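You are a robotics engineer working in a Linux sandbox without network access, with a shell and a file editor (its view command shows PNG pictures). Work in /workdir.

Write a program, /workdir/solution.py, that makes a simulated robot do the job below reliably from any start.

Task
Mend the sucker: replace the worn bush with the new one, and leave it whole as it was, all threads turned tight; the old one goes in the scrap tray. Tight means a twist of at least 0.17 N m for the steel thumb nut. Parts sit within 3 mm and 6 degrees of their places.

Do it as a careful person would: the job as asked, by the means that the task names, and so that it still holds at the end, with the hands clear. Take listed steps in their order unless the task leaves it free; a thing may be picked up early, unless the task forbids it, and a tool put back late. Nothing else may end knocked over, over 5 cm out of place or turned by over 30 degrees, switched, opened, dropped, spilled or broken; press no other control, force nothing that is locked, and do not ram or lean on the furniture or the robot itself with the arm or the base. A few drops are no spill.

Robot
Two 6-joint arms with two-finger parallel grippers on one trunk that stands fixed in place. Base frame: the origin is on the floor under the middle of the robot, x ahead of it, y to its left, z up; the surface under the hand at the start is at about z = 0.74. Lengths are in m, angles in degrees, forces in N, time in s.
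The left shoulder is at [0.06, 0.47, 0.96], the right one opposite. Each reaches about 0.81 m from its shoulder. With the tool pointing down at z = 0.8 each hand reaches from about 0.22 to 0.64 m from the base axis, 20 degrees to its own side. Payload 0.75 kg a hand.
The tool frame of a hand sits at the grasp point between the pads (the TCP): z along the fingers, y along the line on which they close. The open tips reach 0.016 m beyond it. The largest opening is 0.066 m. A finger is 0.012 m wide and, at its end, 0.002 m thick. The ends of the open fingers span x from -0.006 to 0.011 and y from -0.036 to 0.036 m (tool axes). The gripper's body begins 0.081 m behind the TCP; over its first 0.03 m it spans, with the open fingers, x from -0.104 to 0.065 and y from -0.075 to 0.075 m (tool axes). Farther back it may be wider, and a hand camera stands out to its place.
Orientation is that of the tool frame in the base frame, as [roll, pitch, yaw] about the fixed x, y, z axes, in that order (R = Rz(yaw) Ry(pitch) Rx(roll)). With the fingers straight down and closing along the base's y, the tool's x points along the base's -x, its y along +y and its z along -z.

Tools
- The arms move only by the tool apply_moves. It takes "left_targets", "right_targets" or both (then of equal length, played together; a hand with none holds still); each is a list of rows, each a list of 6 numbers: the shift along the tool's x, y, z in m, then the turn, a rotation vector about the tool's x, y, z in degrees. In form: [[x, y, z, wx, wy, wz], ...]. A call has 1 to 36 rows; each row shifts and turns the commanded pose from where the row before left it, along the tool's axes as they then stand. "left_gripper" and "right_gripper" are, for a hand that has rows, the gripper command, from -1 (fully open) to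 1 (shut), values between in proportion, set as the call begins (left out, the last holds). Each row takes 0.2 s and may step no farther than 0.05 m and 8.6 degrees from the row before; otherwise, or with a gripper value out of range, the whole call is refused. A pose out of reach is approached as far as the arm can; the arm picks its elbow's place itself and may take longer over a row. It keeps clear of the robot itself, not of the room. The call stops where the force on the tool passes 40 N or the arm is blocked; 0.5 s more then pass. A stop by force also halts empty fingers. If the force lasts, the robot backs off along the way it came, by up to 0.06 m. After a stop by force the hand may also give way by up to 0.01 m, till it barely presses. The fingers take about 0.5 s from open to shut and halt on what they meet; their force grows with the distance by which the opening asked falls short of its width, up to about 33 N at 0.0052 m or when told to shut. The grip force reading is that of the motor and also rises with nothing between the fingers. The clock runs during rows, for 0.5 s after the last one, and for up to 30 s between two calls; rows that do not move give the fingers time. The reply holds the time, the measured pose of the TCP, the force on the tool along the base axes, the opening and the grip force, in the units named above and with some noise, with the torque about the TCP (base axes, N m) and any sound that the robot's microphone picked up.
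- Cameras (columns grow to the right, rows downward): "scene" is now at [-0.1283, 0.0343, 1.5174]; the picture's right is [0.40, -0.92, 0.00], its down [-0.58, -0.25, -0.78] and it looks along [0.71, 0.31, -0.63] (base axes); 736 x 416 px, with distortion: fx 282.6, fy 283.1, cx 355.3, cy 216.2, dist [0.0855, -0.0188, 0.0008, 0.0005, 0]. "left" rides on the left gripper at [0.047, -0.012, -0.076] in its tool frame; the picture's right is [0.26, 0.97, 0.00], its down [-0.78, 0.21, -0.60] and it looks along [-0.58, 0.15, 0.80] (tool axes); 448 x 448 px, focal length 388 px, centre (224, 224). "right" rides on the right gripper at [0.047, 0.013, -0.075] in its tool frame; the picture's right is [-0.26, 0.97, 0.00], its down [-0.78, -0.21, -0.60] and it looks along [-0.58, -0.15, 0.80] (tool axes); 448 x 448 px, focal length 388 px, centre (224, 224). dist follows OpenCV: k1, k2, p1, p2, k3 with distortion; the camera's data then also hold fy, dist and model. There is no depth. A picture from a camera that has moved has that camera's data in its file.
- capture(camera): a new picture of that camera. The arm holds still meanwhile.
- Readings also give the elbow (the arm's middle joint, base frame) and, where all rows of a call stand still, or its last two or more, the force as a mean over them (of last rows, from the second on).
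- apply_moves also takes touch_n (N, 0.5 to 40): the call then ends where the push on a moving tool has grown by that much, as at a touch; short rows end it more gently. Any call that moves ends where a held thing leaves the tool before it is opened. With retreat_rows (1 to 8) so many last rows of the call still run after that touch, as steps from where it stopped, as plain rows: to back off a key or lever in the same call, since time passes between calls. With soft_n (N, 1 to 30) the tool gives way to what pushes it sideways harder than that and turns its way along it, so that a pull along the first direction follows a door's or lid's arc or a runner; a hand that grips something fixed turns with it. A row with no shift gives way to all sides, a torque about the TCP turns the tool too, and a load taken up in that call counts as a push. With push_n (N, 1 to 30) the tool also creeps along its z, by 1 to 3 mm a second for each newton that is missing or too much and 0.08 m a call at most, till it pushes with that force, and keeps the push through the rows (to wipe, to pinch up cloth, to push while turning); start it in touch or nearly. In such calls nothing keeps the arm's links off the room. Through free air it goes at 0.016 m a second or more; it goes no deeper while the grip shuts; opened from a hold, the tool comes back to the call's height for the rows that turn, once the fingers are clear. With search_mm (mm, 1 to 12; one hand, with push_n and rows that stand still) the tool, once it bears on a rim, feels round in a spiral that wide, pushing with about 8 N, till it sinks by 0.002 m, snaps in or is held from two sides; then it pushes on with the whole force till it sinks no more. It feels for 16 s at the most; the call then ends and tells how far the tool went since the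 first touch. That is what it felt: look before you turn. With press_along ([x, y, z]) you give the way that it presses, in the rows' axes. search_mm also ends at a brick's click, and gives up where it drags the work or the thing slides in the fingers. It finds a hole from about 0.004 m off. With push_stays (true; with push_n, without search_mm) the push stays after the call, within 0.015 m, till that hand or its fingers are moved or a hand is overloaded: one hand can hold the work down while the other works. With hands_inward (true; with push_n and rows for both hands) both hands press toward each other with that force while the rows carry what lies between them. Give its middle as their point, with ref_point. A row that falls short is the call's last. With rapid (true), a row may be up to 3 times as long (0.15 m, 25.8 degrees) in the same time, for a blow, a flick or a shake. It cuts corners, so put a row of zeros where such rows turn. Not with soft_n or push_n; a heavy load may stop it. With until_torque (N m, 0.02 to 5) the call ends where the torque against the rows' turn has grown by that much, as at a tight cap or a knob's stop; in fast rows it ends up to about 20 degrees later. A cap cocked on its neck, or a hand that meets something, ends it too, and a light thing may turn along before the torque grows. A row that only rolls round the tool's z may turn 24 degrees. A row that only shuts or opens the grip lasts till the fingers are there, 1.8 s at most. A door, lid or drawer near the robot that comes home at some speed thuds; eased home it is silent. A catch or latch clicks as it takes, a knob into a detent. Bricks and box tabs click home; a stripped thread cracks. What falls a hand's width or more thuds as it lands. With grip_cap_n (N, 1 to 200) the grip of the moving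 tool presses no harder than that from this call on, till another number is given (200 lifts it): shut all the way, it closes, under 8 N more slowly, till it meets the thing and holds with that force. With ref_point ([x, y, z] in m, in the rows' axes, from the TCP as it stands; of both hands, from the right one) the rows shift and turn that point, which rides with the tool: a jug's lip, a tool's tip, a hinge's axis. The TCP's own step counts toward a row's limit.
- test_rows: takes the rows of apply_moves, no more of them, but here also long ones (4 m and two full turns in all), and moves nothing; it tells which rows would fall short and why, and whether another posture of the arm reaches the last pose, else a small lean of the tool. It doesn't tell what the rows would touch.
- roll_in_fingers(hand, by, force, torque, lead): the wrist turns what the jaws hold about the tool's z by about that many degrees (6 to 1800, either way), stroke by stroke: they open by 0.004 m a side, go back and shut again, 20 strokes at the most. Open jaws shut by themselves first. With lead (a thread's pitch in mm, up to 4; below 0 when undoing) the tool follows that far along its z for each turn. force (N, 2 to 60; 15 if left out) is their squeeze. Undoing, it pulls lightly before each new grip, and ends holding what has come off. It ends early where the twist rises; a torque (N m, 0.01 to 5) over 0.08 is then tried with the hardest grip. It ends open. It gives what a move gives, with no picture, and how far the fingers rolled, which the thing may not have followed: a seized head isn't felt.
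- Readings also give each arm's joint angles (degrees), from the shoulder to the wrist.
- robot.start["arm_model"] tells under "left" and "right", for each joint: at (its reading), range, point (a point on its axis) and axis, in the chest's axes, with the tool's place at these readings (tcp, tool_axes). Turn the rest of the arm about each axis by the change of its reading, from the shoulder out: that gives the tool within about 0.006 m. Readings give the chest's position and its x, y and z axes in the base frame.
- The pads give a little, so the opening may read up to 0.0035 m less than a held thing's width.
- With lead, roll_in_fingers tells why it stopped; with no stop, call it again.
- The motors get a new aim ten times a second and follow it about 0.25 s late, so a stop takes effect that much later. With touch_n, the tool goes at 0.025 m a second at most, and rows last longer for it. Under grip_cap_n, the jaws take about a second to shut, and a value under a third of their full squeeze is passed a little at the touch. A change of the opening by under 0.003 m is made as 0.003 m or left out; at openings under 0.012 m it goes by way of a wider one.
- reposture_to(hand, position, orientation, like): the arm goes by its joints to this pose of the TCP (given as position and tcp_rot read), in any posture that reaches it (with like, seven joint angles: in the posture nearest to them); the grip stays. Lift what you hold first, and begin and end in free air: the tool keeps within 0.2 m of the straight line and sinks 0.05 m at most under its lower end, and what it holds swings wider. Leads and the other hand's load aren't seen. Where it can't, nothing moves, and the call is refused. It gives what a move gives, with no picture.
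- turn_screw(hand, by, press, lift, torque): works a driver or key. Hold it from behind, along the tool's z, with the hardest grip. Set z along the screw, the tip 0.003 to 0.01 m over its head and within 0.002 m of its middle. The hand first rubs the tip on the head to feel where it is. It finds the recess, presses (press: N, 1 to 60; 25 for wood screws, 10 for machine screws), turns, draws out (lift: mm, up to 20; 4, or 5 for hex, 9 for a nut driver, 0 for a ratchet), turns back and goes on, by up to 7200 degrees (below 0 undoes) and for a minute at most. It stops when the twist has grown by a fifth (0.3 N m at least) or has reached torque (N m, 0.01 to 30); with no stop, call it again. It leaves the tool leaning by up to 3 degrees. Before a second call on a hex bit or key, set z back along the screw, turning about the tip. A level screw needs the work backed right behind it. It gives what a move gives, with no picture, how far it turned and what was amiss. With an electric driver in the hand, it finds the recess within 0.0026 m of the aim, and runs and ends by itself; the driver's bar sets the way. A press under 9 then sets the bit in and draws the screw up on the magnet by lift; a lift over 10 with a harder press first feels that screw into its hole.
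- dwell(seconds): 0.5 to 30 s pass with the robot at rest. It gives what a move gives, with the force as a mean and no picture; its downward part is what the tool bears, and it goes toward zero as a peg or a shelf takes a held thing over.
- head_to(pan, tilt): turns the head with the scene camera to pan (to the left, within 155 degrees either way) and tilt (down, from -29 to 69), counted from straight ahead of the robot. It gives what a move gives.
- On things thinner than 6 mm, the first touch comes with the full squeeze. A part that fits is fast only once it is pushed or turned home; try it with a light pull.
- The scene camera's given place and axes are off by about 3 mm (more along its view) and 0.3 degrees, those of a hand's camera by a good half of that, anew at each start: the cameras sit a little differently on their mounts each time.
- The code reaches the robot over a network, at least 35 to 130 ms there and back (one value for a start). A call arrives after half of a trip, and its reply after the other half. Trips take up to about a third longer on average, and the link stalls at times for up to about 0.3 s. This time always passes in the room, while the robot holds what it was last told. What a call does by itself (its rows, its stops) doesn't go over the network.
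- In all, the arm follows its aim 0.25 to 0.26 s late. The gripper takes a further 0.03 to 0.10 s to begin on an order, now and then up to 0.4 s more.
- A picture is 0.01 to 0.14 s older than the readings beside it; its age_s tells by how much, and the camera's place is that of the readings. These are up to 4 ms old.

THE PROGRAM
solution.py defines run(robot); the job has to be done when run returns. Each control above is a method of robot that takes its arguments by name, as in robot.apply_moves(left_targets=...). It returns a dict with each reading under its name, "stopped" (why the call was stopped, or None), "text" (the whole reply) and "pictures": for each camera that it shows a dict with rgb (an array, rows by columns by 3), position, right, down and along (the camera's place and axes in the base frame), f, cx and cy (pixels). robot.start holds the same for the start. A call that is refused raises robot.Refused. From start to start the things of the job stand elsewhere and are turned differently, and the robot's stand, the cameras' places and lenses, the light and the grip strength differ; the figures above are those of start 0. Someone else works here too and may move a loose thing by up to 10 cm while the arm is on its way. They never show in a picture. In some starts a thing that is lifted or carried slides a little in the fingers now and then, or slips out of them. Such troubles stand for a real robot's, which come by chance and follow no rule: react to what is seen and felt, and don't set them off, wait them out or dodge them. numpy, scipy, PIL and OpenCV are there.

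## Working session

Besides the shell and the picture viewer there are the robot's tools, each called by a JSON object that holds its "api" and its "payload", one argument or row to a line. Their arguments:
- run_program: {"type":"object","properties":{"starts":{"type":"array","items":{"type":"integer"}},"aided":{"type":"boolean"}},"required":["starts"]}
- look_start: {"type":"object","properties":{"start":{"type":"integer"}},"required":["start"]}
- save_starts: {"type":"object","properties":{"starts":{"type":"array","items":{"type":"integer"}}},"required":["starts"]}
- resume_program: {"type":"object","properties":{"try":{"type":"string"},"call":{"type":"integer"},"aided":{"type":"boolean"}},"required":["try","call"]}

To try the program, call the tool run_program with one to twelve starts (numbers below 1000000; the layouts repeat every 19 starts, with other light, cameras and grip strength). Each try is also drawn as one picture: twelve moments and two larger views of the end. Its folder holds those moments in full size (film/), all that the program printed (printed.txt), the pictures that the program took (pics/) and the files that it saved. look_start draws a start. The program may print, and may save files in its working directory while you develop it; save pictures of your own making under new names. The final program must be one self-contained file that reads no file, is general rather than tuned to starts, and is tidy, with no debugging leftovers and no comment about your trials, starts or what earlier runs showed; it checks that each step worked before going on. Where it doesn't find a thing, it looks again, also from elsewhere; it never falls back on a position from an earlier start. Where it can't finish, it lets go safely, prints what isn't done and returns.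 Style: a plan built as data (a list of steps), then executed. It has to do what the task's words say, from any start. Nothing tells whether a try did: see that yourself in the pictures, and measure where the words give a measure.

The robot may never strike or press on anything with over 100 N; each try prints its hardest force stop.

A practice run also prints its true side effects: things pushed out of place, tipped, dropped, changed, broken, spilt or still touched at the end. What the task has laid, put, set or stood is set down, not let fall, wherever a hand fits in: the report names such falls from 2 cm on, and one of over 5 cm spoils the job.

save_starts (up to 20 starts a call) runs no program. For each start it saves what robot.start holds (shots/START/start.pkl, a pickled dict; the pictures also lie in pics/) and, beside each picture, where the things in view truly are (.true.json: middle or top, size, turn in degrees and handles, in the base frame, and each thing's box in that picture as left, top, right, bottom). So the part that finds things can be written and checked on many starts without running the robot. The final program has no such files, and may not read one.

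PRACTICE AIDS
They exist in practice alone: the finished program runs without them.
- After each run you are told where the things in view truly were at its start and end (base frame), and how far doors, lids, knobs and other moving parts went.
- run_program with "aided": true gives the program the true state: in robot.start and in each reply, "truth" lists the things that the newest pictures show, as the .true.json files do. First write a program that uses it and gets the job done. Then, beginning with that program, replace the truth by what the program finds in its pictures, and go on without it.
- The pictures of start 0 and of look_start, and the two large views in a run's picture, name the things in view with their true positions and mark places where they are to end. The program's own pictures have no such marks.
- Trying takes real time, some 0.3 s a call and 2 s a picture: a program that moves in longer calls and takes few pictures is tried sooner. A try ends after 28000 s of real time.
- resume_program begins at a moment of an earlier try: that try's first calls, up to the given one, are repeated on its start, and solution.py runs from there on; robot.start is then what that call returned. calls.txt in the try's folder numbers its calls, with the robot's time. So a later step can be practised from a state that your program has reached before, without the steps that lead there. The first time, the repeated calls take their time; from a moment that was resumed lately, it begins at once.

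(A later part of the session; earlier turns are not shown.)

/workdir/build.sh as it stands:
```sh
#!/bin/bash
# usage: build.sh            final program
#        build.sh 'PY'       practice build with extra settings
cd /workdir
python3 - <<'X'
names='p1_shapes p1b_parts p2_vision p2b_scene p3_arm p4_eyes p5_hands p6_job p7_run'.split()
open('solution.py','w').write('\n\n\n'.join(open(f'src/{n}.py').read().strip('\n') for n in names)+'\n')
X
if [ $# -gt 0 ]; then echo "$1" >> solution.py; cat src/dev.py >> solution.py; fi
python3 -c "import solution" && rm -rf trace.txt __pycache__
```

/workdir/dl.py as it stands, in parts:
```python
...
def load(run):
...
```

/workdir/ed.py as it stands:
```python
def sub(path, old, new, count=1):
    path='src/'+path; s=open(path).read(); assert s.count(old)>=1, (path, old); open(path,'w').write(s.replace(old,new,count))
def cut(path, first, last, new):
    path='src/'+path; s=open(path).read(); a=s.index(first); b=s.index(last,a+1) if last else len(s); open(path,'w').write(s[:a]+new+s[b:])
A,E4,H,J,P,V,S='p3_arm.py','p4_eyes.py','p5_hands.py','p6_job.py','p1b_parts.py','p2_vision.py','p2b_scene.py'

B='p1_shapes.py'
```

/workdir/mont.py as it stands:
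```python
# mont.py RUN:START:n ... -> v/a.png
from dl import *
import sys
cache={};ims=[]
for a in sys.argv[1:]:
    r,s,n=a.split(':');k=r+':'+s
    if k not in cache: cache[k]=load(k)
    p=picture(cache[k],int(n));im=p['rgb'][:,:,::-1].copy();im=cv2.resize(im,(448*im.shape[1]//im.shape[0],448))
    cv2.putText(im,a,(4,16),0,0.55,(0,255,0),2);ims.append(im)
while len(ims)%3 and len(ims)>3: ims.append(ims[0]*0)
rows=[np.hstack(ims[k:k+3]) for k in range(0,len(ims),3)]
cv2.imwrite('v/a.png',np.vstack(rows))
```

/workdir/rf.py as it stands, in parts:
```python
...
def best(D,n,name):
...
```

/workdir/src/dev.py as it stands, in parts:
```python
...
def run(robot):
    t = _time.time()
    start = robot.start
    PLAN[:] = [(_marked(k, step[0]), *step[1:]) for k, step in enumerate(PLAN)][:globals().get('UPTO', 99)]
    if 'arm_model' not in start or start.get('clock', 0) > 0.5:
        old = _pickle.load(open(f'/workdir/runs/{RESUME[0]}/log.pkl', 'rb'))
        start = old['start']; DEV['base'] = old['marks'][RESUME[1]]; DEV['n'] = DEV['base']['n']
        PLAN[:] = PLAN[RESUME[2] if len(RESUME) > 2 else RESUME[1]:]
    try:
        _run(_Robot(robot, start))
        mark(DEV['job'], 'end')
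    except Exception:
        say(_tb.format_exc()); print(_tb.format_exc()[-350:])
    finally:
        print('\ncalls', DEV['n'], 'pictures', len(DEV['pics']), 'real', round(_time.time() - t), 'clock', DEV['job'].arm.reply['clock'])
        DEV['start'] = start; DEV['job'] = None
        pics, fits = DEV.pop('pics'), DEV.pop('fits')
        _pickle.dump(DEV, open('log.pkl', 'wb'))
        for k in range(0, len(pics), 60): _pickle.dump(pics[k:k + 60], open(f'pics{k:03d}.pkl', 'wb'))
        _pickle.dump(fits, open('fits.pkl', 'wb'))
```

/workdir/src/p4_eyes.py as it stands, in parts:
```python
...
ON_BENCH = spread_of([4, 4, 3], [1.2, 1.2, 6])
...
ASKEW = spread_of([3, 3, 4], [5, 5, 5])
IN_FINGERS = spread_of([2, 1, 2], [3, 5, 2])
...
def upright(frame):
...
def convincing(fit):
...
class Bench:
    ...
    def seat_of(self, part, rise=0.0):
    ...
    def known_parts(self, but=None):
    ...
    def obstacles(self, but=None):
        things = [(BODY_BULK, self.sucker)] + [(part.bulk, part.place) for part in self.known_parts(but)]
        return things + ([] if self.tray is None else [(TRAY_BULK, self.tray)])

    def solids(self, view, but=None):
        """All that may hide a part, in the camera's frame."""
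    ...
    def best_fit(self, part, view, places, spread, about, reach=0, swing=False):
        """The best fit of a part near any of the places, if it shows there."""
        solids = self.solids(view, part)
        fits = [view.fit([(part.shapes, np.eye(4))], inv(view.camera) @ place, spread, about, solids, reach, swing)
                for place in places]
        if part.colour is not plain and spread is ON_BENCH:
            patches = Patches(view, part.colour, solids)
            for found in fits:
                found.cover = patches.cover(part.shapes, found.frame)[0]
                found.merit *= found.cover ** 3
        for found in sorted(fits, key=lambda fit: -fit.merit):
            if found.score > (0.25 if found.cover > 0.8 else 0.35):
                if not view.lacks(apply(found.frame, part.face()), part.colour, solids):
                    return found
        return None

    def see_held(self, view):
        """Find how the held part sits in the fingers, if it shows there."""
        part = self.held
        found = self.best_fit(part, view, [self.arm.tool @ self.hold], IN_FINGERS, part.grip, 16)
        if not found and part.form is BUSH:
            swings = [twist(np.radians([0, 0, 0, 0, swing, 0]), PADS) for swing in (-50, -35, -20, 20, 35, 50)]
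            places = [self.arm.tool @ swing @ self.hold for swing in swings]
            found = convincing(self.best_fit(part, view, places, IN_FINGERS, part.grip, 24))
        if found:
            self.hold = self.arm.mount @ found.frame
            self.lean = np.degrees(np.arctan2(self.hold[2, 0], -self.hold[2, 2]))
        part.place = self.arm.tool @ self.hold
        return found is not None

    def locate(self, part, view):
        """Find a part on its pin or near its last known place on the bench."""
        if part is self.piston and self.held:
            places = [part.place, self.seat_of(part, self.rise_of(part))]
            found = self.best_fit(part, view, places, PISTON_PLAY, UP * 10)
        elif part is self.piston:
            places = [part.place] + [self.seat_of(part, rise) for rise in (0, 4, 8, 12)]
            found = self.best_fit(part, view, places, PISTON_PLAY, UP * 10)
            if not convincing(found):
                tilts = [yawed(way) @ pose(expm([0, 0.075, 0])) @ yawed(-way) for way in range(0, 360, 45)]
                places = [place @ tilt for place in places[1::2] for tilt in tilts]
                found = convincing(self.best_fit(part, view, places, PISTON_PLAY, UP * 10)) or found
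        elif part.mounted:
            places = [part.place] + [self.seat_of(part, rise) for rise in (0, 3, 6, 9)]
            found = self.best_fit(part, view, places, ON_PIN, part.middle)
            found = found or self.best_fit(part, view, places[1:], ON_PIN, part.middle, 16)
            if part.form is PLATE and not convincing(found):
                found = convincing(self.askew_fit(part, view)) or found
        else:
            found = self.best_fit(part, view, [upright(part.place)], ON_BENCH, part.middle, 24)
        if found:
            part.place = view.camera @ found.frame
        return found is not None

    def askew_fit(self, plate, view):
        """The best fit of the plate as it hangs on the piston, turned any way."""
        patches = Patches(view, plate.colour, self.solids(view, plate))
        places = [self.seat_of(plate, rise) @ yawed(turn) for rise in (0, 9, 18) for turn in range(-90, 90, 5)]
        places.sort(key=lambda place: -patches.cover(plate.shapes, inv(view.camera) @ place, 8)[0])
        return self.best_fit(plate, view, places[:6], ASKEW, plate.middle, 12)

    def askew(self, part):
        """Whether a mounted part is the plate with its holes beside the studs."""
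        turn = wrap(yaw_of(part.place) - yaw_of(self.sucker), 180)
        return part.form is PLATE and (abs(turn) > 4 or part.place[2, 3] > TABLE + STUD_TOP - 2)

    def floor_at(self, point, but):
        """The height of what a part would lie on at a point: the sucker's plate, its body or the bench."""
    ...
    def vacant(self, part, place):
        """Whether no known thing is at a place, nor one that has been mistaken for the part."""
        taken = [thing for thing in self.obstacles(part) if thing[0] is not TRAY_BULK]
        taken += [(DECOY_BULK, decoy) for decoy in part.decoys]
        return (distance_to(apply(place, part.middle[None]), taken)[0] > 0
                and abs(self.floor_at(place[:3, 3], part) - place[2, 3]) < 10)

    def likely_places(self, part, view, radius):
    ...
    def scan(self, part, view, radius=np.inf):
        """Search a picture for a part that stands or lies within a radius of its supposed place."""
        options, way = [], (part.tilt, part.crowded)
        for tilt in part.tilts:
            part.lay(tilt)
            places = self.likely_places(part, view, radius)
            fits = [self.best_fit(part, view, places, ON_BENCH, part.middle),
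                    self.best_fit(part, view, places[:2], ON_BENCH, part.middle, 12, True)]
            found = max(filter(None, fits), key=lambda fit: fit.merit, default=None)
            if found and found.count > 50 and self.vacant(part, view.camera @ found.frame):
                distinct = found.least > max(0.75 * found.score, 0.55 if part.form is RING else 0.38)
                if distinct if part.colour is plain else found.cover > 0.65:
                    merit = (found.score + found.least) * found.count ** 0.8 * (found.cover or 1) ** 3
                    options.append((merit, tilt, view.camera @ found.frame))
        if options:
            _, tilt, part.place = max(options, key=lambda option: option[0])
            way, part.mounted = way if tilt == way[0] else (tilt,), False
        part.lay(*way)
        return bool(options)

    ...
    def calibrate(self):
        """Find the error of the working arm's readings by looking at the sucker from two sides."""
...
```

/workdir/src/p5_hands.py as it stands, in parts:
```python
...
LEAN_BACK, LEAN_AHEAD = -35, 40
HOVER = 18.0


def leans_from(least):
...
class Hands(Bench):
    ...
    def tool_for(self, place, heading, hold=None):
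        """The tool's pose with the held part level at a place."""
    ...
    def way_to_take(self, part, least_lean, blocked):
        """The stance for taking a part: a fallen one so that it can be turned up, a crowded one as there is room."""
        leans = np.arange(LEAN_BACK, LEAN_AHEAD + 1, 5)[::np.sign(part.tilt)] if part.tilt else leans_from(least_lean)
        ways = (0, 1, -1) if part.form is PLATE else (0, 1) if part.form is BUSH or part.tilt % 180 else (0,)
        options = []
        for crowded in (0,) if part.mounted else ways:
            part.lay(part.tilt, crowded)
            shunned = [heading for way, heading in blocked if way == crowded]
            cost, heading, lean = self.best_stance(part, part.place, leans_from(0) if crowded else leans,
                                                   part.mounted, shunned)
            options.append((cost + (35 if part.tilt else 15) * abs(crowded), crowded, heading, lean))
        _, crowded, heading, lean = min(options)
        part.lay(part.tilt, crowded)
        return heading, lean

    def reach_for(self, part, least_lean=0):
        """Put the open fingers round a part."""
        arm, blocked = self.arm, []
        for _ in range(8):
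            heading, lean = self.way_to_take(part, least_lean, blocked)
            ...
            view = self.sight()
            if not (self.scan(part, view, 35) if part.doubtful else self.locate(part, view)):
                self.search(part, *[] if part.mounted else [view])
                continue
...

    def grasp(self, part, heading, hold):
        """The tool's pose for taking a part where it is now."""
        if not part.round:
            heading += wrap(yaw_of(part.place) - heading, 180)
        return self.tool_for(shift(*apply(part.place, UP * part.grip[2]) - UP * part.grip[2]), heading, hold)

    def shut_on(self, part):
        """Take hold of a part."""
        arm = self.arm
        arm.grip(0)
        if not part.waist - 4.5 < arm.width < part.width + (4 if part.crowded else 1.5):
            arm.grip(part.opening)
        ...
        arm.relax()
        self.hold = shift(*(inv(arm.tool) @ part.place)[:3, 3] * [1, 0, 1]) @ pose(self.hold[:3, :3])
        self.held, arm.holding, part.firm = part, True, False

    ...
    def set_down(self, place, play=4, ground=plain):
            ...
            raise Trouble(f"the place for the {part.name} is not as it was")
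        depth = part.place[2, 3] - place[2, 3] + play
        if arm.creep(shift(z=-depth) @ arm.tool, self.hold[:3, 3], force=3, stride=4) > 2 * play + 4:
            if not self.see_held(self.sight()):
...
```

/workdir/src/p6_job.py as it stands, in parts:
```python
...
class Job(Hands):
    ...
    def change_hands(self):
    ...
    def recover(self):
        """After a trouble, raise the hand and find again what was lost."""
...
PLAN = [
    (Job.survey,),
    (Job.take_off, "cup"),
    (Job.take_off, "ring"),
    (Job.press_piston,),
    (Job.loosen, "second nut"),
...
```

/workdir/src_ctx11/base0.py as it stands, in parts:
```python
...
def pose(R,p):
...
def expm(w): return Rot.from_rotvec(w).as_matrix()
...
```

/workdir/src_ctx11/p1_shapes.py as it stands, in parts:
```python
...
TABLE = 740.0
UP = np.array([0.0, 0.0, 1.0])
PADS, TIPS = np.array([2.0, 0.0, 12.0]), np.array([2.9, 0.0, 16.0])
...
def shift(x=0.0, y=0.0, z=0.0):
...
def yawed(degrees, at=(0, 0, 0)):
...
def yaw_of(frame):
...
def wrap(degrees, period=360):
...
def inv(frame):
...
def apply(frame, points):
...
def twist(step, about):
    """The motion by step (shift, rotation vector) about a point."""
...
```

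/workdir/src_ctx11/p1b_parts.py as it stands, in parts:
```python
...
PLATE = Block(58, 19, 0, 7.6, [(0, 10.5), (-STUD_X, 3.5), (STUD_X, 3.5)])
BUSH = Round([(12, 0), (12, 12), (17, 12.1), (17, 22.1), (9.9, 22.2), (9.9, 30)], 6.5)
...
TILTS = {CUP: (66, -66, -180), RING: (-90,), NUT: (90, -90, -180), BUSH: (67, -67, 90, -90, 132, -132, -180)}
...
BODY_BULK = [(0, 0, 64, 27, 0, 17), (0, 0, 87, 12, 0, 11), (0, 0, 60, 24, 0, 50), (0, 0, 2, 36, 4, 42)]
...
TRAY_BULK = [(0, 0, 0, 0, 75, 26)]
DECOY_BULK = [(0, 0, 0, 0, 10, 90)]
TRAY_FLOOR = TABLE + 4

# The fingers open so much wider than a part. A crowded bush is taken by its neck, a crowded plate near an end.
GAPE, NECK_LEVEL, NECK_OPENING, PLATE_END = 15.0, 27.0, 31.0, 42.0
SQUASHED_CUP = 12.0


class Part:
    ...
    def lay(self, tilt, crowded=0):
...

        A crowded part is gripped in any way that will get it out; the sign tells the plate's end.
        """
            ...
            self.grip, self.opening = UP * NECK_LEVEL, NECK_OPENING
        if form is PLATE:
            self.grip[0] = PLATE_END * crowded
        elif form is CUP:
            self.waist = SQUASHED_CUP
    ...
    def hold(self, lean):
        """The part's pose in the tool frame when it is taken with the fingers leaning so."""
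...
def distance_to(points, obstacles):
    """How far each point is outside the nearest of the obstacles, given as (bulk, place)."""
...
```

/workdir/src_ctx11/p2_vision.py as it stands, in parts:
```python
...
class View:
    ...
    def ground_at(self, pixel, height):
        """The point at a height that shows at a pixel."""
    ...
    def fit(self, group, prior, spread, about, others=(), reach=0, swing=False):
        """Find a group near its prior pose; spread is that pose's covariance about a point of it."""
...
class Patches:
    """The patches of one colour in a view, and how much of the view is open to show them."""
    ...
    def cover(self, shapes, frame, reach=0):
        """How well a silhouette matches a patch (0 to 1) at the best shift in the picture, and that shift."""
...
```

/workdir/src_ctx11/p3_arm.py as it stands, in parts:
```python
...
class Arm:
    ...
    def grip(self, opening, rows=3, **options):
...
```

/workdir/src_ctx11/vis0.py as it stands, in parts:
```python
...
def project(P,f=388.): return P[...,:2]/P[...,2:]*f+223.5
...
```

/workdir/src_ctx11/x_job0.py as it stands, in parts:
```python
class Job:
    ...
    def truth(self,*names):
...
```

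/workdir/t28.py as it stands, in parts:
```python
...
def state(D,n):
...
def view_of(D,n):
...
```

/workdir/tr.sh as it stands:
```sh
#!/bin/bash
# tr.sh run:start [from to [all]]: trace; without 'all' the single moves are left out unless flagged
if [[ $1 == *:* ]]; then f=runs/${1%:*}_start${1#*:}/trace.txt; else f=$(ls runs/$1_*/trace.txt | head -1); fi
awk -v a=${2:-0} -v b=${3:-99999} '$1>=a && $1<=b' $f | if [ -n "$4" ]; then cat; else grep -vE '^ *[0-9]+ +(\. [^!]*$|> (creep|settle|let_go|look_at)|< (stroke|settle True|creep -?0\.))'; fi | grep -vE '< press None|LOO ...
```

```bash
cd /workdir; python3 - <<'X'
from ed import *
# grip through the plate's middle hole
sub(P,'''# The fingers open so much wider than a part. A crowded bush is taken by its neck, a crowded plate near an end.
GAPE, NECK_LEVEL, NECK_OPENING, PLATE_END = 15.0, 27.0, 31.0, 42.0
''','''# The fingers open so much wider than a part. A crowded bush is taken by its neck, a crowded plate
# near an end or by the web between its middle hole and a side.
GAPE, NECK_LEVEL, NECK_OPENING, PLATE_END, PLATE_WEB = 15.0, 27.0, 31.0, 42.0, 10.4
''')
sub(P,'''get it out; the sign tells the plate's end.''','''get it out: the plate at an end (1, -1) or a web (2, -2).''')
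sub(P,'''        if form is PLATE:
            self.grip[0] = PLATE_END * crowded
''','''        if abs(crowded) == 2:
            self.grip[1] = np.sign(crowded) * (self.width - PLATE_WEB) / 2
            self.opening, self.waist = PLATE_WEB + GAPE, PLATE_WEB
        elif form is PLATE:
            self.grip[0] = PLATE_END * crowded
''')
sub(P,'''DECOY_BULK =''','''TRUNK_BULK = [(0, 0, 160, 600, 0, 885)]
DECOY_BULK =''')
sub(H,'''        ways = (0, 1, -1) if part.form is PLATE else (0, 1) if part.form is BUSH or part.tilt % 180 else (0,)
''','''        ways = range(-2, 3) if part.form is PLATE else (0, 1) if part.form is BUSH or part.tilt % 180 else (0,)
''')
sub(H,'''        return self.tool_for(shift(*apply(part.place, UP * part.grip[2]) - UP * part.grip[2]), heading, hold)
''','''        dip = abs(part.place[2, 1]) * part.width / 2 * (part.form is PLATE)
        return self.tool_for(shift(*apply(part.place, UP * part.grip[2]) - UP * (part.grip[2] + dip)), heading, hold)
''')
sub(H,'''        """The tool's pose for taking a part where it is now."""''','''        """The tool's pose for taking a part where it is now; a canted plate is taken at its lower side's level."""''')
sub(H,'''        self.hold = shift(*(inv(arm.tool) @ part.place)[:3, 3] * [1, 0, 1]) @ pose(self.hold[:3, :3])
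''','''        x, _, z = (inv(arm.tool) @ part.place)[:3, 3]
        self.hold = pose(self.hold[:3, :3], (x, self.hold[1, 3], z))
''')
sub(E4,'''        things = [(BODY_BULK, self.sucker)] + [(part.bulk, part.place) for part in self.known_parts(but)]
        return things + ([] if''','''        things = [(TRUNK_BULK, np.eye(4)), (BODY_BULK, self.sucker)]
        things += [(part.bulk, part.place) for part in self.known_parts(but)]
        return things + ([] if''')
sub(E4,'''spread is ON_BENCH:''','''(spread is ON_BENCH or spread is ASKEW):''')
sub(E4,'''        if not found and part.form is BUSH:
''','''        if not found and part.form is BUSH or not convincing(found) and part.form is PLATE:
''')
sub(E4,'''places, IN_FINGERS, part.grip, 24))
''','''places, IN_FINGERS, part.grip, 24)) or found
''')
sub(E4,'''                found = convincing(self.askew_fit(part, view)) or found
        else:
''','''                places = [self.seat_of(part, rise) @ yawed(turn) for rise in (0, 9, 18) for turn in range(-90, 90, 5)]
                found = self.askew_fit(part, view, places) or found
        elif part.form is PLATE and part.place[2, 3] > TABLE + 5:
            found = self.best_fit(part, view, [part.place], ASKEW, part.middle, 24)
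        else:
''')
cut(E4,'''    def askew_fit(''','''    def askew(''','''    def askew_fit(self, plate, view, places):
        """The best fit of a fallen plate near those of many places at which its silhouette matches best."""
        patches = Patches(view, plate.colour, self.solids(view, plate))
        places = sorted(places, key=lambda place: -patches.cover(plate.shapes, inv(view.camera) @ place, 16)[0])
        return convincing(self.best_fit(plate, view, places[:8], ASKEW, plate.middle, 16))

    def propped_fit(self, plate, view, place):
        """The best fit of a plate that seems to lie flat at a place, but rests on other things."""
        pixel, places = view.project(apply(inv(view.camera), place[:3, 3])), []
        for roll, pitch in itertools.product((-25, 0, 25), range(-40, 41, 10)):
            tilt = pose(expm(np.radians([roll, pitch, 0])))
            middle = view.ground_at(pixel, TABLE + max(12, np.abs(tilt[2, :2]) @ PLATE.high[:2]))
            places += [yawed(yaw_of(place) + turn, middle) @ tilt for turn in range(-24, 25, 6)]
        return self.askew_fit(plate, view, places)

''')
sub(E4,'''        taken = [thing for thing in self.obstacles(part) if thing[0] is not TRAY_BULK]
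        taken += [(DECOY_BULK, decoy) for decoy in part.decoys]
        return (distance_to(apply(place, part.middle[None]), taken)[0] > 0
                and abs(self.floor_at(place[:3, 3], part) - place[2, 3]) < 10)
''','''        taken, middle = [(DECOY_BULK, decoy) for decoy in part.decoys], apply(place, part.middle[None])
        if part.form is PLATE:
            return distance_to(middle, taken)[0] > 0
        taken += [thing for thing in self.obstacles(part) if thing[0] is not TRAY_BULK]
        return distance_to(middle, taken)[0] > 0 and abs(self.floor_at(place[:3, 3], part) - place[2, 3]) < 10
''')
sub(E4,'''nor one that has been mistaken for the part."""''','''nor one mistaken for the part; the plate may lie on others."""''')
sub(E4,'''            found = max(filter(None, fits), key=lambda fit: fit.merit, default=None)
''','''            if part.form is PLATE and places:
                fits.append(self.propped_fit(part, view, places[0]))
            found = max(filter(None, fits), key=lambda fit: fit.merit, default=None)
''')
X
./build.sh; cat t28.py; cat dl.py
```

```text
# offline scans on logged pictures: t28.py RUN:START name from to
import sys,pickle,glob,time,re
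from dl import load,picture
exec(''.join(open(f'src/{n}.py').read() for n in 'p1_shapes p1b_parts p2_vision p2b_scene p3_arm p4_eyes p5_hands p6_job'.split()))
class R: pass
def state(D,n):
    r=R();r.start=D['start'];J=Job(r);m=max((m for m in D['marks'].values() if m['n']<=n),key=lambda m:m['n'])
    if m['job']['sucker'] is None: m=D['marks'][1]
    for k in ('sucker','tray','room'): setattr(J,k,m['job'][k])
    for k,d in m['parts'].items(): J.parts[k].place=d['place'];J.parts[k].lay(d['tilt'])
    return J,m
def view_of(D,n):
    f=[f for f in D['fits'] if f['n']==n][-1]
    v=View(picture(D,n));v.hidden=np.unpackbits(f['hidden']).reshape(448,448);v.camera=f['camera'];return v
def test(run,names,every=1):
    D=load(run);r,s=run.split(':');seen=set();res=[]
    truth={n:x.get('truth') for n,_,_,x in D['log']}
    for l in open(f'runs/{r}_start{s}/trace.txt'):
        m=re.match(r' *(\d+) +< scan (.*?) (True|False)',l)
        if not m or m[1] in seen or not re.search(names,m[2]): continue
        seen.add(m[1]);n=int(m[1]);J,mk=state(D,n);p=J.parts[m[2]];v=view_of(D,n)
        T=[t for t in truth[n] or [] if 'centre' in t and p.name.split()[-1] in t['name'] and ('bush' not in p.name or p.name==t['name']) and t['centre'][2]>.7]
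        W=J.sucker@inv(D['true_sucker'])
        T=[(apply(W,1000*np.array(t['centre'])),t['tilt']) for t in T]
        T=[t for t in T if v.unblocked(apply(inv(v.camera),t[0][None]),J.solids(v,p))[0]]
        if not T and len(seen)%every: continue
        p.place=J.sucker;t=time.time();ok=J.scan(p,v);t=time.time()-t
        if ok:
            c=apply(p.place,p.middle);good=[x for x in T if level_distance(x[0],c)<10]
            res.append(f"{n}:{p.name[:3]}:"+(('ok' if abs(abs(p.tilt)-good[0][1])<15 or p.form is RING and abs(abs(p.tilt)%180-good[0][1]%180)<15 else f'TILT{p.tilt}/{good[0][1]}') if good else f'FALSE{np.round(apply(inv(J.sucker),c)[:2]).astype(int).tolist()}'))
        else: res.append(f"{n}:MISS" if T else '-')
    print(run,f'{t:.1f}s' if res else '',*res,flush=True)
if __name__=='__main__':
    for run in sys.argv[3:]: test(run,sys.argv[1],int(sys.argv[2]))
import pickle,sys,glob
exec(open('src/p1_shapes.py').read());exec(open('src/p1b_parts.py').read());exec(open('src/p2_vision.py').read());exec(open('src/p2b_scene.py').read());exec(open('src/p3_arm.py').read())
np.set_printoptions(suppress=True,linewidth=200,precision=2)
def load(run):
    d=glob.glob('runs/%s_start%s'%tuple((run+':*').split(':')[:2]))[0];D=pickle.load(open(d+'/log.pkl','rb'))
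    if 'pics' not in D: D['pics']=[p for f in sorted(glob.glob(d+'/pics*.pkl')) for p in pickle.load(open(f,'rb'))];D['fits']=pickle.load(open(d+'/fits.pkl','rb'))
    return D
def extra(reply): return ' | '.join(l for l in reply['text'].split('\n') if not l.startswith(('left_','right_','chest','head','clock','left joints','right joints')))
def rd(r,s='left'): return pose(Rotation.from_euler('xyz',r[s+'_tcp_rot'],degrees=True).as_matrix(),1000*np.array(r[s+'_position']))
def dump(run,a,b):
    D=load(run);c=rd(D['start']);ch=Chain(D['start'],'left')
    for n,name,kw,r in D['log']:
        c0=c
        for row in kw.get('left_targets',[]): c=c@pose(expm(np.radians(row[3:])),1000*np.array(row[:3]))
        if a<=n<=b and 'left_position' in r:
            q=ch.inverse(rd(r),np.radians(r['left_joint angles'])[JOINTS])
            print(n,name[:5],len(kw.get('left_targets',[])),'dcmd',np.round(c[:3,3]-c0[:3,3],1),'read',rd(r)[:3,3],'lag',np.round(np.degrees(q-ch.inverse(c,q)),1),'F',r['left_ft_force'],r['left_gripper_width'],extra(r)[:150])
def picture(D,n):
    p=[p for k,c,p in D['pics'] if k==n][0]
    return {**p,'rgb':cv2.imdecode(p['rgb'],1)}
```

```bash
cd /workdir; cat > t45.py <<'X'
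from t28 import *
for run in sys.argv[1:]:
    D=load(run);r,s=run.split(':');seen=set();truth={n:x.get('truth') for n,_,_,x in D['log']};out=[]
    for l in open(f'runs/{r}_start{s}/trace.txt'):
        m=re.match(r' *(\d+) +< scan plate',l)
        if not m or m[1] in seen or len(seen)>11: continue
        seen.add(m[1]);n=int(m[1]);J,mk=state(D,n);p=J.parts['plate'];v=view_of(D,n);p.place=J.sucker
        T=[t for t in truth[n] or [] if 'centre' in t and 'plate' in t['name']]
        W=J.sucker@inv(D['true_sucker']);t=time.time();ok=J.scan(p,v);t=time.time()-t
        if ok and T: out.append(f"{n}:d{np.linalg.norm(apply(p.place,p.middle)-apply(W,1000*np.array(T[0]['centre']))):.0f},t{np.degrees(np.arccos(p.place[2,2])):.0f}/{T[0]['tilt']}")
        else: out.append(f"{n}:{ok}/{bool(T)}")
    print(run,f'{t:.1f}s',*out)
X
(python3 t45.py 063:232 063:228 063:229 063:234 & python3 t45.py 063:227 063:230 063:226 063:231 063:233 063:224; wait)
```

```text
063:232 0.0s 411:False/True 413:False/True 417:d1,t24/26 545:False/True 547:False/True 550:False/True 553:False/True 555:d1,t19/26 558:False/True 560:False/True 562:False/True 565:False/True
063:228 8.2s 548:d1,t1/0 550:d0,t1/0
063:229 8.4s 410:d2,t0/0 555:d1,t4/0 575:d1,t1/0 577:d0,t1/0
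063:234 8.8s 408:False/True 410:d2,t0/180 516:d1,t0/180
063:227 9.3s 537:d1,t19/19 539:False/True 542:d1,t19/19 544:d3,t0/19
063:230 7.4s 561:True/False 563:True/False
063:226 8.4s 422:False/True 424:d1,t9/171 549:d1,t9/171 551:d1,t9/171 596:False/True 598:False/True 601:d1,t0/180 604:d1,t4/180
063:231 2.3s 493:False/True 496:d2,t0/180
063:233 7.2s 388:True/False 501:True/False
063:224 8.2s 423:True/False 558:True/False 606:d1,t0/180 608:d1,t0/180
```

```bash
cd /workdir; python3 mont.py 063:232:411 063:232:417 063:232:545 063:232:547 063:227:539 063:227:544
```

```text
(no output)
```

View /workdir/v/a.png

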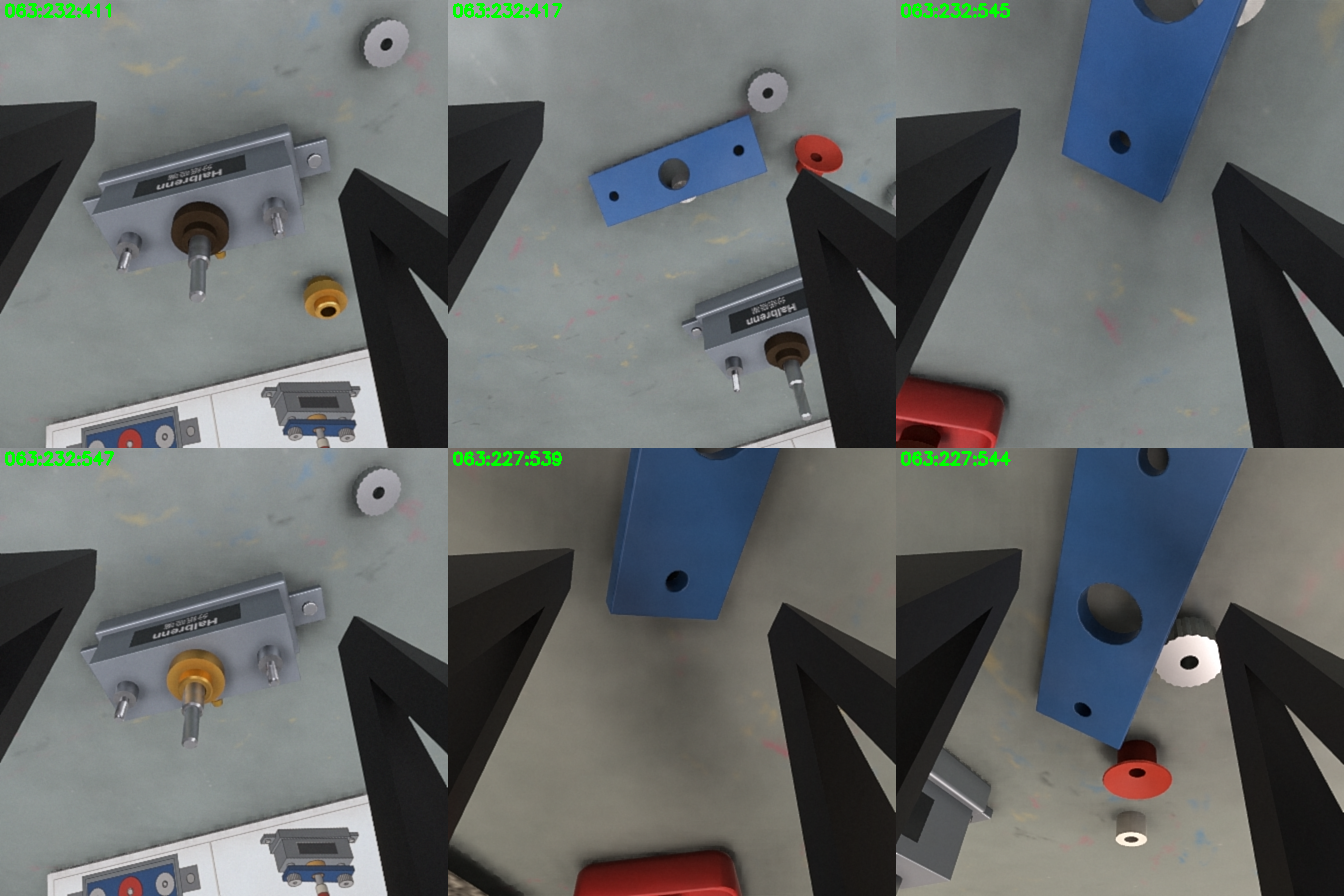

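```bash
cd /workdir; python3 - <<'X'
from ed import *
sub(E4,'''            if part.form is PLATE and places:
''','''            if part.form is PLATE and places and not any(fit and fit.score > 0.7 for fit in fits):
''')
sub(E4,'''            found = self.best_fit(part, view, [part.place], ASKEW, part.middle, 24)
''','''            found = convincing(self.best_fit(part, view, [part.place], ASKEW, part.middle, 24))
''')
sub(H,'''            if not (self.scan(part, view, 35) if part.doubtful else self.locate(part, view)):
''','''            if not (self.scan(part, view, 35) if part.doubtful and part.form in TILTS else self.locate(part, view)):
''')
X
./build.sh; python3 t45.py 063:227 063:226 063:229; for s in 228 231 232 234 227; do echo $s; grep "==" runs/063_start$s/trace.txt | tail -6 | tr '\n' ';'; echo; done
```

```text
063:227 9.1s 537:d1,t19/19 539:False/True 542:d1,t19/19 544:d3,t0/19
063:226 4.5s 422:False/True 424:d1,t9/171 549:d1,t9/171 551:d1,t9/171 596:False/True 598:False/True 601:d1,t0/180 604:d0,t0/180
063:229 4.4s 410:d2,t0/0 555:d1,t0/0 575:d1,t1/0 577:d0,t1/0
228
 338 == 8 @call 338 clock 454.4; 393 == 9 @call 393 clock 522.2; 467 == 10 @call 467 clock 573.2; 469 == 11 @call 469 clock 631.6; 526 == 12 @call 526 clock 692.7; 773 == end @call 773 clock 1027.6;
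231
 163 == 5 @call 163 clock 200.4; 209 == 6 @call 209 clock 257.3; 303 == 7 @call 303 clock 398.0; 458 == 8 @call 458 clock 614.0; 496 == 9 @call 496 clock 670.3;2100 == end @call 2100 clock 2724.4;
232
 377 == 8 @call 377 clock 548.8; 417 == 9 @call 417 clock 608.1; 459 == 10 @call 459 clock 660.9; 461 == 11 @call 461 clock 666.5; 543 == 12 @call 543 clock 768.4; 711 == end @call 711 clock 1106.6;
234
 374 == 8 @call 374 clock 523.1; 410 == 9 @call 410 clock 577.0; 454 == 10 @call 454 clock 631.1; 456 == 11 @call 456 clock 636.7; 514 == 12 @call 514 clock 704.8; 594 == end @call 594 clock 846.3;
227
 361 == 8 @call 361 clock 508.5; 414 == 9 @call 414 clock 580.4; 455 == 10 @call 455 clock 629.3; 457 == 11 @call 457 clock 634.9; 515 == 12 @call 515 clock 698.0; 665 == end @call 665 clock 889.2;
```

```bash
cd /workdir; python3 - <<'X'
from ed import *
sub('dev.py','''    start = robot.start
    PLAN[:]''','''    start = robot.start
    if 'CASES' in globals():
        global RESUME
        RESUME, PLAN[:] = CASES[min(CASES, key=lambda c: abs(c - start['clock']))]
    PLAN[:]''')
X
for a in 228:542 231:560 234:538 232:543; do sed -n ${a#*:}p runs/063_start${a%:*}/calls.txt; done
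cat > cases.txt <<'X'
def lose(job, name):
    p = job.parts[name]; p.lost = True
    if name == 'plate': p.place = job.sucker @ shift(z=120)
    else:
        job.change_hands(); job.calibrate(); p.place = job.sucker @ shift(104, -172, 100); p.mounted = p.firm = False
    job.recover()
X
```

```text
542 714.0 s apply_moves
560 764.9 s apply_moves
538 746.5 s apply_moves
543 768.5 s capture
```

```bash
cd /workdir; ./build.sh "$(cat cases.txt)
CASES={714.0:(('063_start228',12,0),[(lose,'plate'),(Job.put_on,'plate')]),
764.9:(('063_start231',9,0),[(lose,'worn bush'),(Job.scrap,'worn bush')]),
746.5:(('063_start234',12,0),[(lose,'plate'),(Job.put_on,'plate')]),
768.5:(('063_start232',12,0),[(lose,'plate')]+PLAN[12:])}"
```

```text
(no output)
```

{"api": "resume_program", "payload": {
  "try": "063_start228",
  "call": 542,
  "aided": true
}}

```text
start 228: the program ran to its end; ended at 824 s after 96 calls; force stops 0; side effects: none; picture: runs/064_start228/film.png
truly, at the start (base frame, m): sucker piston middle [0.509, 0.255, 0.802], turned -45.0 degrees; new bush middle [0.333, 0.271, 0.755], turned 20.0 degrees; blue cover plate middle [0.509, 0.255, 0.804], turned -45.0 degrees; white spacer ring middle [0.509, 0.255, 0.832], turned -45.0 degrees; steel thumb nut middle [0.477, 0.286, 0.814], turned -45.0 degrees; steel thumb nut middle [0.541, 0.223, 0.814], turned -45.0 degrees; red sucker cup middle [0.509, 0.255, 0.847], turned -45.0 degrees; worn bush middle [0.509, 0.255, 0.793], turned -45.0 degrees; scrap tray top [0.516, -0.134, 0.744], turned -56.0 degrees; scrap tray middle [0.516, -0.134, 0.752], turned -56.0 degrees
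truly, at the end (base frame, m): sucker piston middle [0.51, 0.254, 0.803], turned -45.0 degrees; new bush middle [0.509, 0.254, 0.793], turned 45.0 degrees; blue cover plate middle [0.51, 0.254, 0.804], turned -44.0 degrees; white spacer ring middle [0.446, 0.381, 0.746], turned -32.0 degrees; steel thumb nut middle [0.392, 0.204, 0.746], turned -71.0 degrees; steel thumb nut middle [0.401, 0.426, 0.746], turned -36.0 degrees; red sucker cup middle [0.384, 0.354, 0.748], turned -39.0 degrees; worn bush middle [0.521, -0.133, 0.759], turned -106.0 degrees; scrap tray top [0.516, -0.134, 0.744], turned -56.0 degrees; leaflet middle [0.749, 0.534, 0.873], turned -44.0 degrees; scrap tray middle [0.516, -0.134, 0.752], turned -56.0 degrees
The sucker is mended, and the worn bush is in the scrap tray.

calls 622 pictures 19 real 93 clock 824.0
```

{"api": "resume_program", "payload": {
  "try": "063_start231",
  "call": 560,
  "aided": true
}}

```text
start 231: the program ran to its end; ended at 1154 s after 288 calls; force stops 1, the hardest at 40 N; side effects: none; picture: runs/065_start231/film.png
truly, at the start (base frame, m): sucker piston middle [0.54, 0.12, 0.802], turned -90.0 degrees; new bush middle [0.574, 0.238, 0.755], turned -24.0 degrees; blue cover plate middle [0.54, 0.12, 0.804], turned -90.0 degrees; white spacer ring middle [0.54, 0.12, 0.832], turned -90.0 degrees; steel thumb nut middle [0.54, 0.165, 0.814], turned -90.0 degrees; steel thumb nut middle [0.54, 0.075, 0.814], turned -90.0 degrees; red sucker cup middle [0.54, 0.12, 0.847], turned -90.0 degrees; worn bush middle [0.54, 0.12, 0.793], turned -90.0 degrees; scrap tray top [0.27, -0.16, 0.744], turned -101.0 degrees; scrap tray middle [0.27, -0.16, 0.752], turned -101.0 degrees
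truly, at the end (base frame, m): sucker piston middle [0.54, 0.12, 0.803], turned -91.0 degrees; new bush middle [0.574, 0.238, 0.755], turned -24.0 degrees; blue cover plate middle [0.701, 0.296, 0.744], turned -55.0 degrees; white spacer ring middle [0.478, 0.244, 0.746], turned -82.0 degrees; steel thumb nut middle [0.418, 0.263, 0.746], turned -65.0 degrees; steel thumb nut middle [0.406, 0.13, 0.746], turned -61.0 degrees; red sucker cup middle [0.434, 0.193, 0.748], turned -91.0 degrees; worn bush middle [0.271, -0.16, 0.759], turned 25.0 degrees; scrap tray top [0.27, -0.16, 0.744], turned -101.0 degrees; scrap tray middle [0.27, -0.16, 0.752], turned -101.0 degrees
[622] scrap worn bush: the part has left the fingers
The sucker is mended, and the worn bush is in the scrap tray.

calls 784 pictures 30 real 268 clock 773.5
```

{"api": "resume_program", "payload": {
  "try": "063_start234",
  "call": 538,
  "aided": true
}}

```text
start 234: the program ran to its end; ended at 859 s after 77 calls; force stops 0; side effects: lifter cover is still touched; picture: runs/066_start234/film.png
truly, at the start (base frame, m): sucker piston middle [0.54, 0.17, 0.802], turned -90.0 degrees; new bush middle [0.599, 0.261, 0.755], turned -88.0 degrees; blue cover plate middle [0.54, 0.17, 0.804], turned -90.0 degrees; white spacer ring middle [0.54, 0.17, 0.832], turned -90.0 degrees; steel thumb nut middle [0.54, 0.215, 0.814], turned -90.0 degrees; steel thumb nut middle [0.54, 0.125, 0.814], turned -90.0 degrees; red sucker cup middle [0.54, 0.17, 0.847], turned -90.0 degrees; worn bush middle [0.54, 0.17, 0.793], turned -90.0 degrees; scrap tray top [0.27, -0.11, 0.744], turned -101.0 degrees; scrap tray middle [0.27, -0.11, 0.752], turned -101.0 degrees
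truly, at the end (base frame, m): sucker piston middle [0.538, 0.17, 0.803], turned -89.0 degrees; new bush middle [0.539, 0.17, 0.794], turned -140.0 degrees; blue cover plate middle [0.424, 0.406, 0.76], turned -7.0 degrees; white spacer ring middle [0.406, 0.173, 0.746], turned -94.0 degrees; steel thumb nut middle [0.387, 0.288, 0.746], turned -63.0 degrees; steel thumb nut middle [0.465, 0.299, 0.746], turned -39.0 degrees; red sucker cup middle [0.431, 0.236, 0.748], turned -90.0 degrees; worn bush middle [0.273, -0.112, 0.759], turned -118.0 degrees; scrap tray top [0.27, -0.11, 0.744], turned -101.0 degrees; scrap tray middle [0.27, -0.11, 0.752], turned -101.0 degrees; leaflet middle [0.798, 0.148, 0.873], turned -106.0 degrees
[530] put on plate: the fingers missed the plate
[560] put on plate: something is in the way of the plate
[568] put on plate: something is in the way of the plate
[576] put on plate: something is in the way of the plate
[584] put on plate: something is in the way of the plate
the hand is not clear: something is in the way of the plate
Not done: put on plate

calls 591 pictures 20 real 92 clock 858.6
```

{"api": "resume_program", "payload": {
  "try": "063_start232",
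  "call": 543,
  "aided": true
}}

```text
start 232: the program ran to its end; ended at 1642 s after 355 calls; force stops 0; side effects: none; picture: runs/067_start232/film.png
truly, at the start (base frame, m): new bush middle [0.662, 0.236, 0.755], turned -79.0 degrees; blue cover plate middle [0.54, 0.17, 0.804], turned -90.0 degrees; white spacer ring middle [0.54, 0.17, 0.832], turned -90.0 degrees; steel thumb nut middle [0.54, 0.215, 0.814], turned -90.0 degrees; steel thumb nut middle [0.54, 0.125, 0.814], turned -90.0 degrees; red sucker cup middle [0.54, 0.17, 0.847], turned -90.0 degrees; worn bush middle [0.54, 0.17, 0.793], turned -90.0 degrees; scrap tray top [0.27, -0.11, 0.744], turned -101.0 degrees; scrap tray middle [0.27, -0.11, 0.752], turned -101.0 degrees
truly, at the end (base frame, m): sucker piston middle [0.54, 0.17, 0.803], turned -86.0 degrees; new bush middle [0.54, 0.17, 0.793], turned -112.0 degrees; blue cover plate middle [0.37, 0.164, 0.759], turned -99.0 degrees; steel thumb nut middle [0.36, 0.234, 0.746], turned -70.0 degrees; steel thumb nut middle [0.479, 0.294, 0.746], turned -38.0 degrees; red sucker cup middle [0.417, 0.244, 0.752], turned -110.0 degrees; worn bush middle [0.275, -0.109, 0.759], turned -119.0 degrees; scrap tray top [0.27, -0.11, 0.744], turned -101.0 degrees; scrap tray middle [0.27, -0.11, 0.752], turned -101.0 degrees
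[569] put on plate: the fingers missed the plate
[650] put on plate: the plate is nowhere to be seen
[759] put on plate: the plate is nowhere to be seen
[812] put on plate: the plate is nowhere to be seen
[894] put on plate: the plate is nowhere to be seen
Not done: put on plate, screw on second nut, screw on first nut, tighten second nut, tighten first nut, put on ring, snap on cup, stand clear

calls 898 pictures 147 real 597 clock 1642.3
```

```bash
cd /workdir; ./tr.sh 066:234 514 562 | grep -vE "< sight" | cut -c1-170; ./tr.sh 066:234 528 531 all; ./tr.sh 066:234 540 544 all;  echo; ./tr.sh 067:232 543 590 | grep -vE "< sight" | cut -c1-170;  ./tr.sh 067:232 564 569 all
```

```text
516 == 0 @call 516 clock 747.9
516 ##### lose plate
516 > recover
519 > retrieve plate
521 < locate plate True 0.75/264 foot [-1.5 -4.3 78] mid [-1.6 -5.3] tilt 15.3 | true [-1 -5] foot 65 tilt 153
521 == 1 @call 521 clock 754.7
521 ##### put_on plate
521 > reach_for plate
523 < locate plate True 0.63/201 foot [-1.5 -4.7 77.2] mid [-1.7 -5.8] tilt 16.8 | true [-1 -5] foot 65 tilt 153
525 < locate plate True 0.65/209 foot [0.3 -3 75.2] mid [0.1 -4.4] tilt 21.1 | true [-1 -5] foot 65 tilt 153
530 STEP RAISED the fingers missed the plate
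530 > recover
533 ##### put_on plate
533 > reach_for plate
535 < locate plate True 0.60/202 foot [-2.1 -5.1 76.3] mid [-2.1 -6.5] tilt 21.1 | true [-2 -7] foot 65 tilt 158
537 < locate plate True 0.70/205 foot [-2.6 -5.4 76.6] mid [-2.7 -6.9] tilt 22.2 | true [-2 -7] foot 65 tilt 158
539 < creep -1.56
541 > draw_off plate
553 < see_held plate 0.51/162 moved [1.3 1.1 -1.6] [4.6 -3.8 0.2] foot [-1.3 -5.2 121.7] tilt 5.6 | true [-3 -7] foot 112 tilt 158
553 > carry_to_pin plate
553 < stance (-90.81,6)
554 < see_held plate 0.55/164 moved [-0.1 -0.1 -0.1] [3.3 -2.2 0.3] foot [-1.2 -4.9 121.7] tilt 9.5 | true [-3 -7] foot 112 tilt 158
554 > park
554 < free_spot @[-237.3 -119.5 0]
554 > set_down @[-237.3 -119.5 0]
554 < stance (-10.07,0.00)
556 < see_held plate 0.79/162 moved [-2.1 -0.5 2.1] [13.1 0.6 -0.3] foot [-238 -121.4 12.9] tilt 13.4 | true [-237 -122] foot 8 tilt 166
559 < creep 13.95
560 < see_held plate 0.85/193 moved [-0.4 0 0.6] [1.6 0.3 -0] foot [-238.5 -121.7 10.5] tilt 14.4 | true [-237 -122] foot 6 tilt 167
560 < see_held plate 0.86/194 moved [0 0 0] [0.1 0 -0] foot [-238.5 -121.7 10.6] tilt 14.4 | true [-237 -122] foot 6 tilt 167
560 < set_down RAISED Trouble something is in the way of the plate
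560 < park RAISED Trouble something is in the way of the plate
560 < carry_to_pin RAISED Trouble something is in the way of the plate
560 STEP RAISED something is in the way of the plate
560 > recover
562 ##### put_on plate
562 > carry_to_pin plate
562 < stance (-90.81,6)
528 pads [-0.6 -4.2 72.8] hd -83 lag [-0.2 -0.4 -0.4 -0.3 0 0.1] eff -2.9 w 52.9 g 0 F [8 -4 2] Tz -0.05 tw 0.02 
529 pads [0.1 -5.1 72.7] hd -83 lag [-0.2 -0.5 -0.1 0 -0.1 0.2] eff -3.8 w 28.3 g 33 F [7 -4 0] Tz -0.08 tw 0.04 
530 pads [0.1 -5.1 72.6] hd -83 lag [-0.2 -0.4 -0.1 0.1 -0.1 -0.3] eff -3.7 w 53.4 g 0 F [4 -1 1] Tz 0.02 tw 0.01 
530 STEP RAISED the fingers missed the plate
530 > recover
540 pads [-3.1 -7.7 72.6] hd -79 lag [-0.1 -0.7 -0.2 -0.1 0.1 0.1] eff -6.1 w 35.9 g 33 F [-3 2 2] Tz 0.06 tw 0.04 
541 > draw_off plate
541 > creep @[-2.5 -7.5 130.1] force=12 stride=4 wiggle=1.50 near=2
542 foot [-1.7 -7.5 78.5] hd -81 lag [-0.1 0.9 0.1 -0.4 0.1 0.2] eff 7.7 w 35.9 g 33 F [-1 1 -7] Tz 0.03 tw 0.04 
543 foot [0.8 -6.7 86.3] hd -78 lag [-0.1 1.1 0.3 -0.1 0.2 -0.4] eff 8.9 w 35.9 g 33 F [6 -2 -6] Tz -0.02 tw 0.02 
544 foot [-0.5 -5.7 90.5] hd -80 lag [-0.1 1.2 0 -0.1 0.1 0.4] eff 9.6 w 35.9 g 33 F [10 -4 -7] Tz 0.06 tw 0.09 

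545 == 0 @call 545 clock 769.4
545 ##### lose plate
545 > recover
548 > retrieve plate
550 < locate plate False 0.38/241 foot [0 0 75.6] mid [0 0] tilt 0.0 | true [11 -160] foot 0 tilt 26
552 < locate plate False 0.41/252 foot [0 0 75.6] mid [0 0] tilt 0.0 | true [11 -160] foot 0 tilt 26
552 > search plate
554 < scan plate False foot [0 0 0] mid [0 0] tilt 0.0 | true [11 -160] foot 0 tilt 26
556 < scan plate False foot [0 0 0] mid [0 0] tilt 0.0 | true [11 -160] foot 0 tilt 26
560 < scan plate True 0.89/300 foot [11 -159.6 9.7] mid [10.8 -161.1] tilt 24.5 | true [11 -160] foot 0 tilt 26
560 == 1 @call 560 clock 799.1
560 ##### put_on plate
560 > carry_to_pin plate
560 < stance (-89.72,3)
560 > reach_for plate 3
562 < locate plate True 0.81/216 foot [11.6 -159.3 9.3] mid [11.4 -161] tilt 26.0 | true [11 -160] foot 0 tilt 26
564 < locate plate True 0.73/222 foot [11.6 -159.1 8.4] mid [11.3 -160.7] tilt 26.6 | true [11 -160] foot 0 tilt 26
569 < carry_to_pin RAISED Trouble the fingers missed the plate
569 STEP RAISED the fingers missed the plate
569 > recover
572 ##### put_on plate
572 > carry_to_pin plate
572 < stance (-89.72,3)
572 > reach_for plate 3
574 < locate plate False 0.28/213 foot [11.6 -159.1 8.4] mid [11.3 -160.7] tilt 26.6 | true [6 -170] foot 0 tilt 90
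574 > search plate 
574 < scan plate False foot [11.6 -159.1 8.4] mid [11.3 -160.7] tilt 26.6 | true [6 -170] foot 0 tilt 90
576 < scan plate False foot [11.6 -159.1 8.4] mid [11.3 -160.7] tilt 26.6 | true [6 -170] foot 0 tilt 90
579 < scan plate False foot [11.6 -159.1 8.4] mid [11.3 -160.7] tilt 26.6 | true [6 -170] foot 0 tilt 90
582 < scan plate False 0.35/280 foot [11.6 -159.1 8.4] mid [11.3 -160.7] tilt 26.6 | true [6 -170] foot 0 tilt 90
584 < scan plate False foot [11.6 -159.1 8.4] mid [11.3 -160.7] tilt 26.6 | true [6 -170] foot 0 tilt 90
587 < scan plate False 0.38/215 foot [11.6 -159.1 8.4] mid [11.3 -160.7] tilt 26.6 | true [6 -170] foot 0 tilt 90
589 < scan plate False foot [11.6 -159.1 8.4] mid [11.3 -160.7] tilt 26.6 | true [6 -170] foot 0 tilt 90
564 < locate plate True 0.73/222 foot [11.6 -159.1 8.4] mid [11.3 -160.7] tilt 26.6 | true [11 -160] foot 0 tilt 26
564 > creep @[12.6 -161.7 16.9] force=3 near=1
565 pads [11 -161.6 9.6] hd -96 lag [0.1 -0.9 -0.3 -0.1 0.5 0.4] eff -8.9 w 52.9 g 0 F [-1 0 5] Tz 0.05 tw 0.05 
566 pads [11.3 -161.3 6.9] hd -97 lag [0.1 -0.9 -0.4 -0.1 0.4 -0] eff -8.9 w 52.9 g 0 F [2 -2 5] Tz -0.1 tw -0.06 
567 pads [11.1 -161.5 4.7] hd -97 lag [0.1 -0.9 -0.4 -0.1 0.4 -0] eff -8.9 w 52.8 g 0 F [1 -2 7] Tz -0.06 tw -0.04 
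567 < creep -0.13
567 > settle @[12.6 -161.7 16.9]
568 pads [11.5 -160.5 4.5] hd -97 lag [0 -0.8 -0.5 0 0.2 -0.2] eff -8.2 w 28.3 g 33 F [5 -5 9] Tz -0.08 tw -0.05 
569 pads [11.6 -160.6 4.6] hd -97 lag [0.1 -0.8 -0.5 -0.3 0.2 0] eff -8.3 w 53.2 g 0 F [-2 2 -0] Tz 0.05 tw 0.00 
569 < carry_to_pin RAISED Trouble the fingers missed the plate
569 STEP RAISED the fingers missed the plate
569 > recover
```

```bash
cd /workdir; python3 - <<'X'
from ed import *
cut(H,'''    def grasp(self''','''    def shut_on(''','''    def grasp(self, part, heading, hold):
        """The tool's pose for taking a part where it is now; the hand cants along with a canted plate."""
        if not part.round:
            heading += wrap(yaw_of(part.place) - heading, 180)
        level = UP * part.grip[2]
        tool = self.tool_for(shift(*apply(part.place, level) - level), heading, hold)
        cant = np.arcsin(part.place[2, 1]) * (part.form is PLATE)
        cant -= np.clip(cant, -SLIGHT_CANT, SLIGHT_CANT)
        return twist(np.r_[0, 0, 0, upright(part.place)[:3, 0] * cant], apply(part.place, level)) @ tool

''')
sub(H,'HOVER = 18.0\n','HOVER = 18.0\nSLIGHT_CANT = np.radians(6)\n')
sub(H,'''        depth = part.place[2, 3] - place[2, 3] + play
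''','''        depth = min(part.place[2, 3], apply(arm.tool, TIPS)[2]) - place[2, 3] + play
''')
X
./build.sh "$(cat cases.txt)
CASES={746.5:(('063_start234',12,0),[(lose,'plate'),(Job.put_on,'plate')]),
768.5:(('063_start232',12,0),[(lose,'plate')]+PLAN[12:])}"
```

```text
(no output)
```

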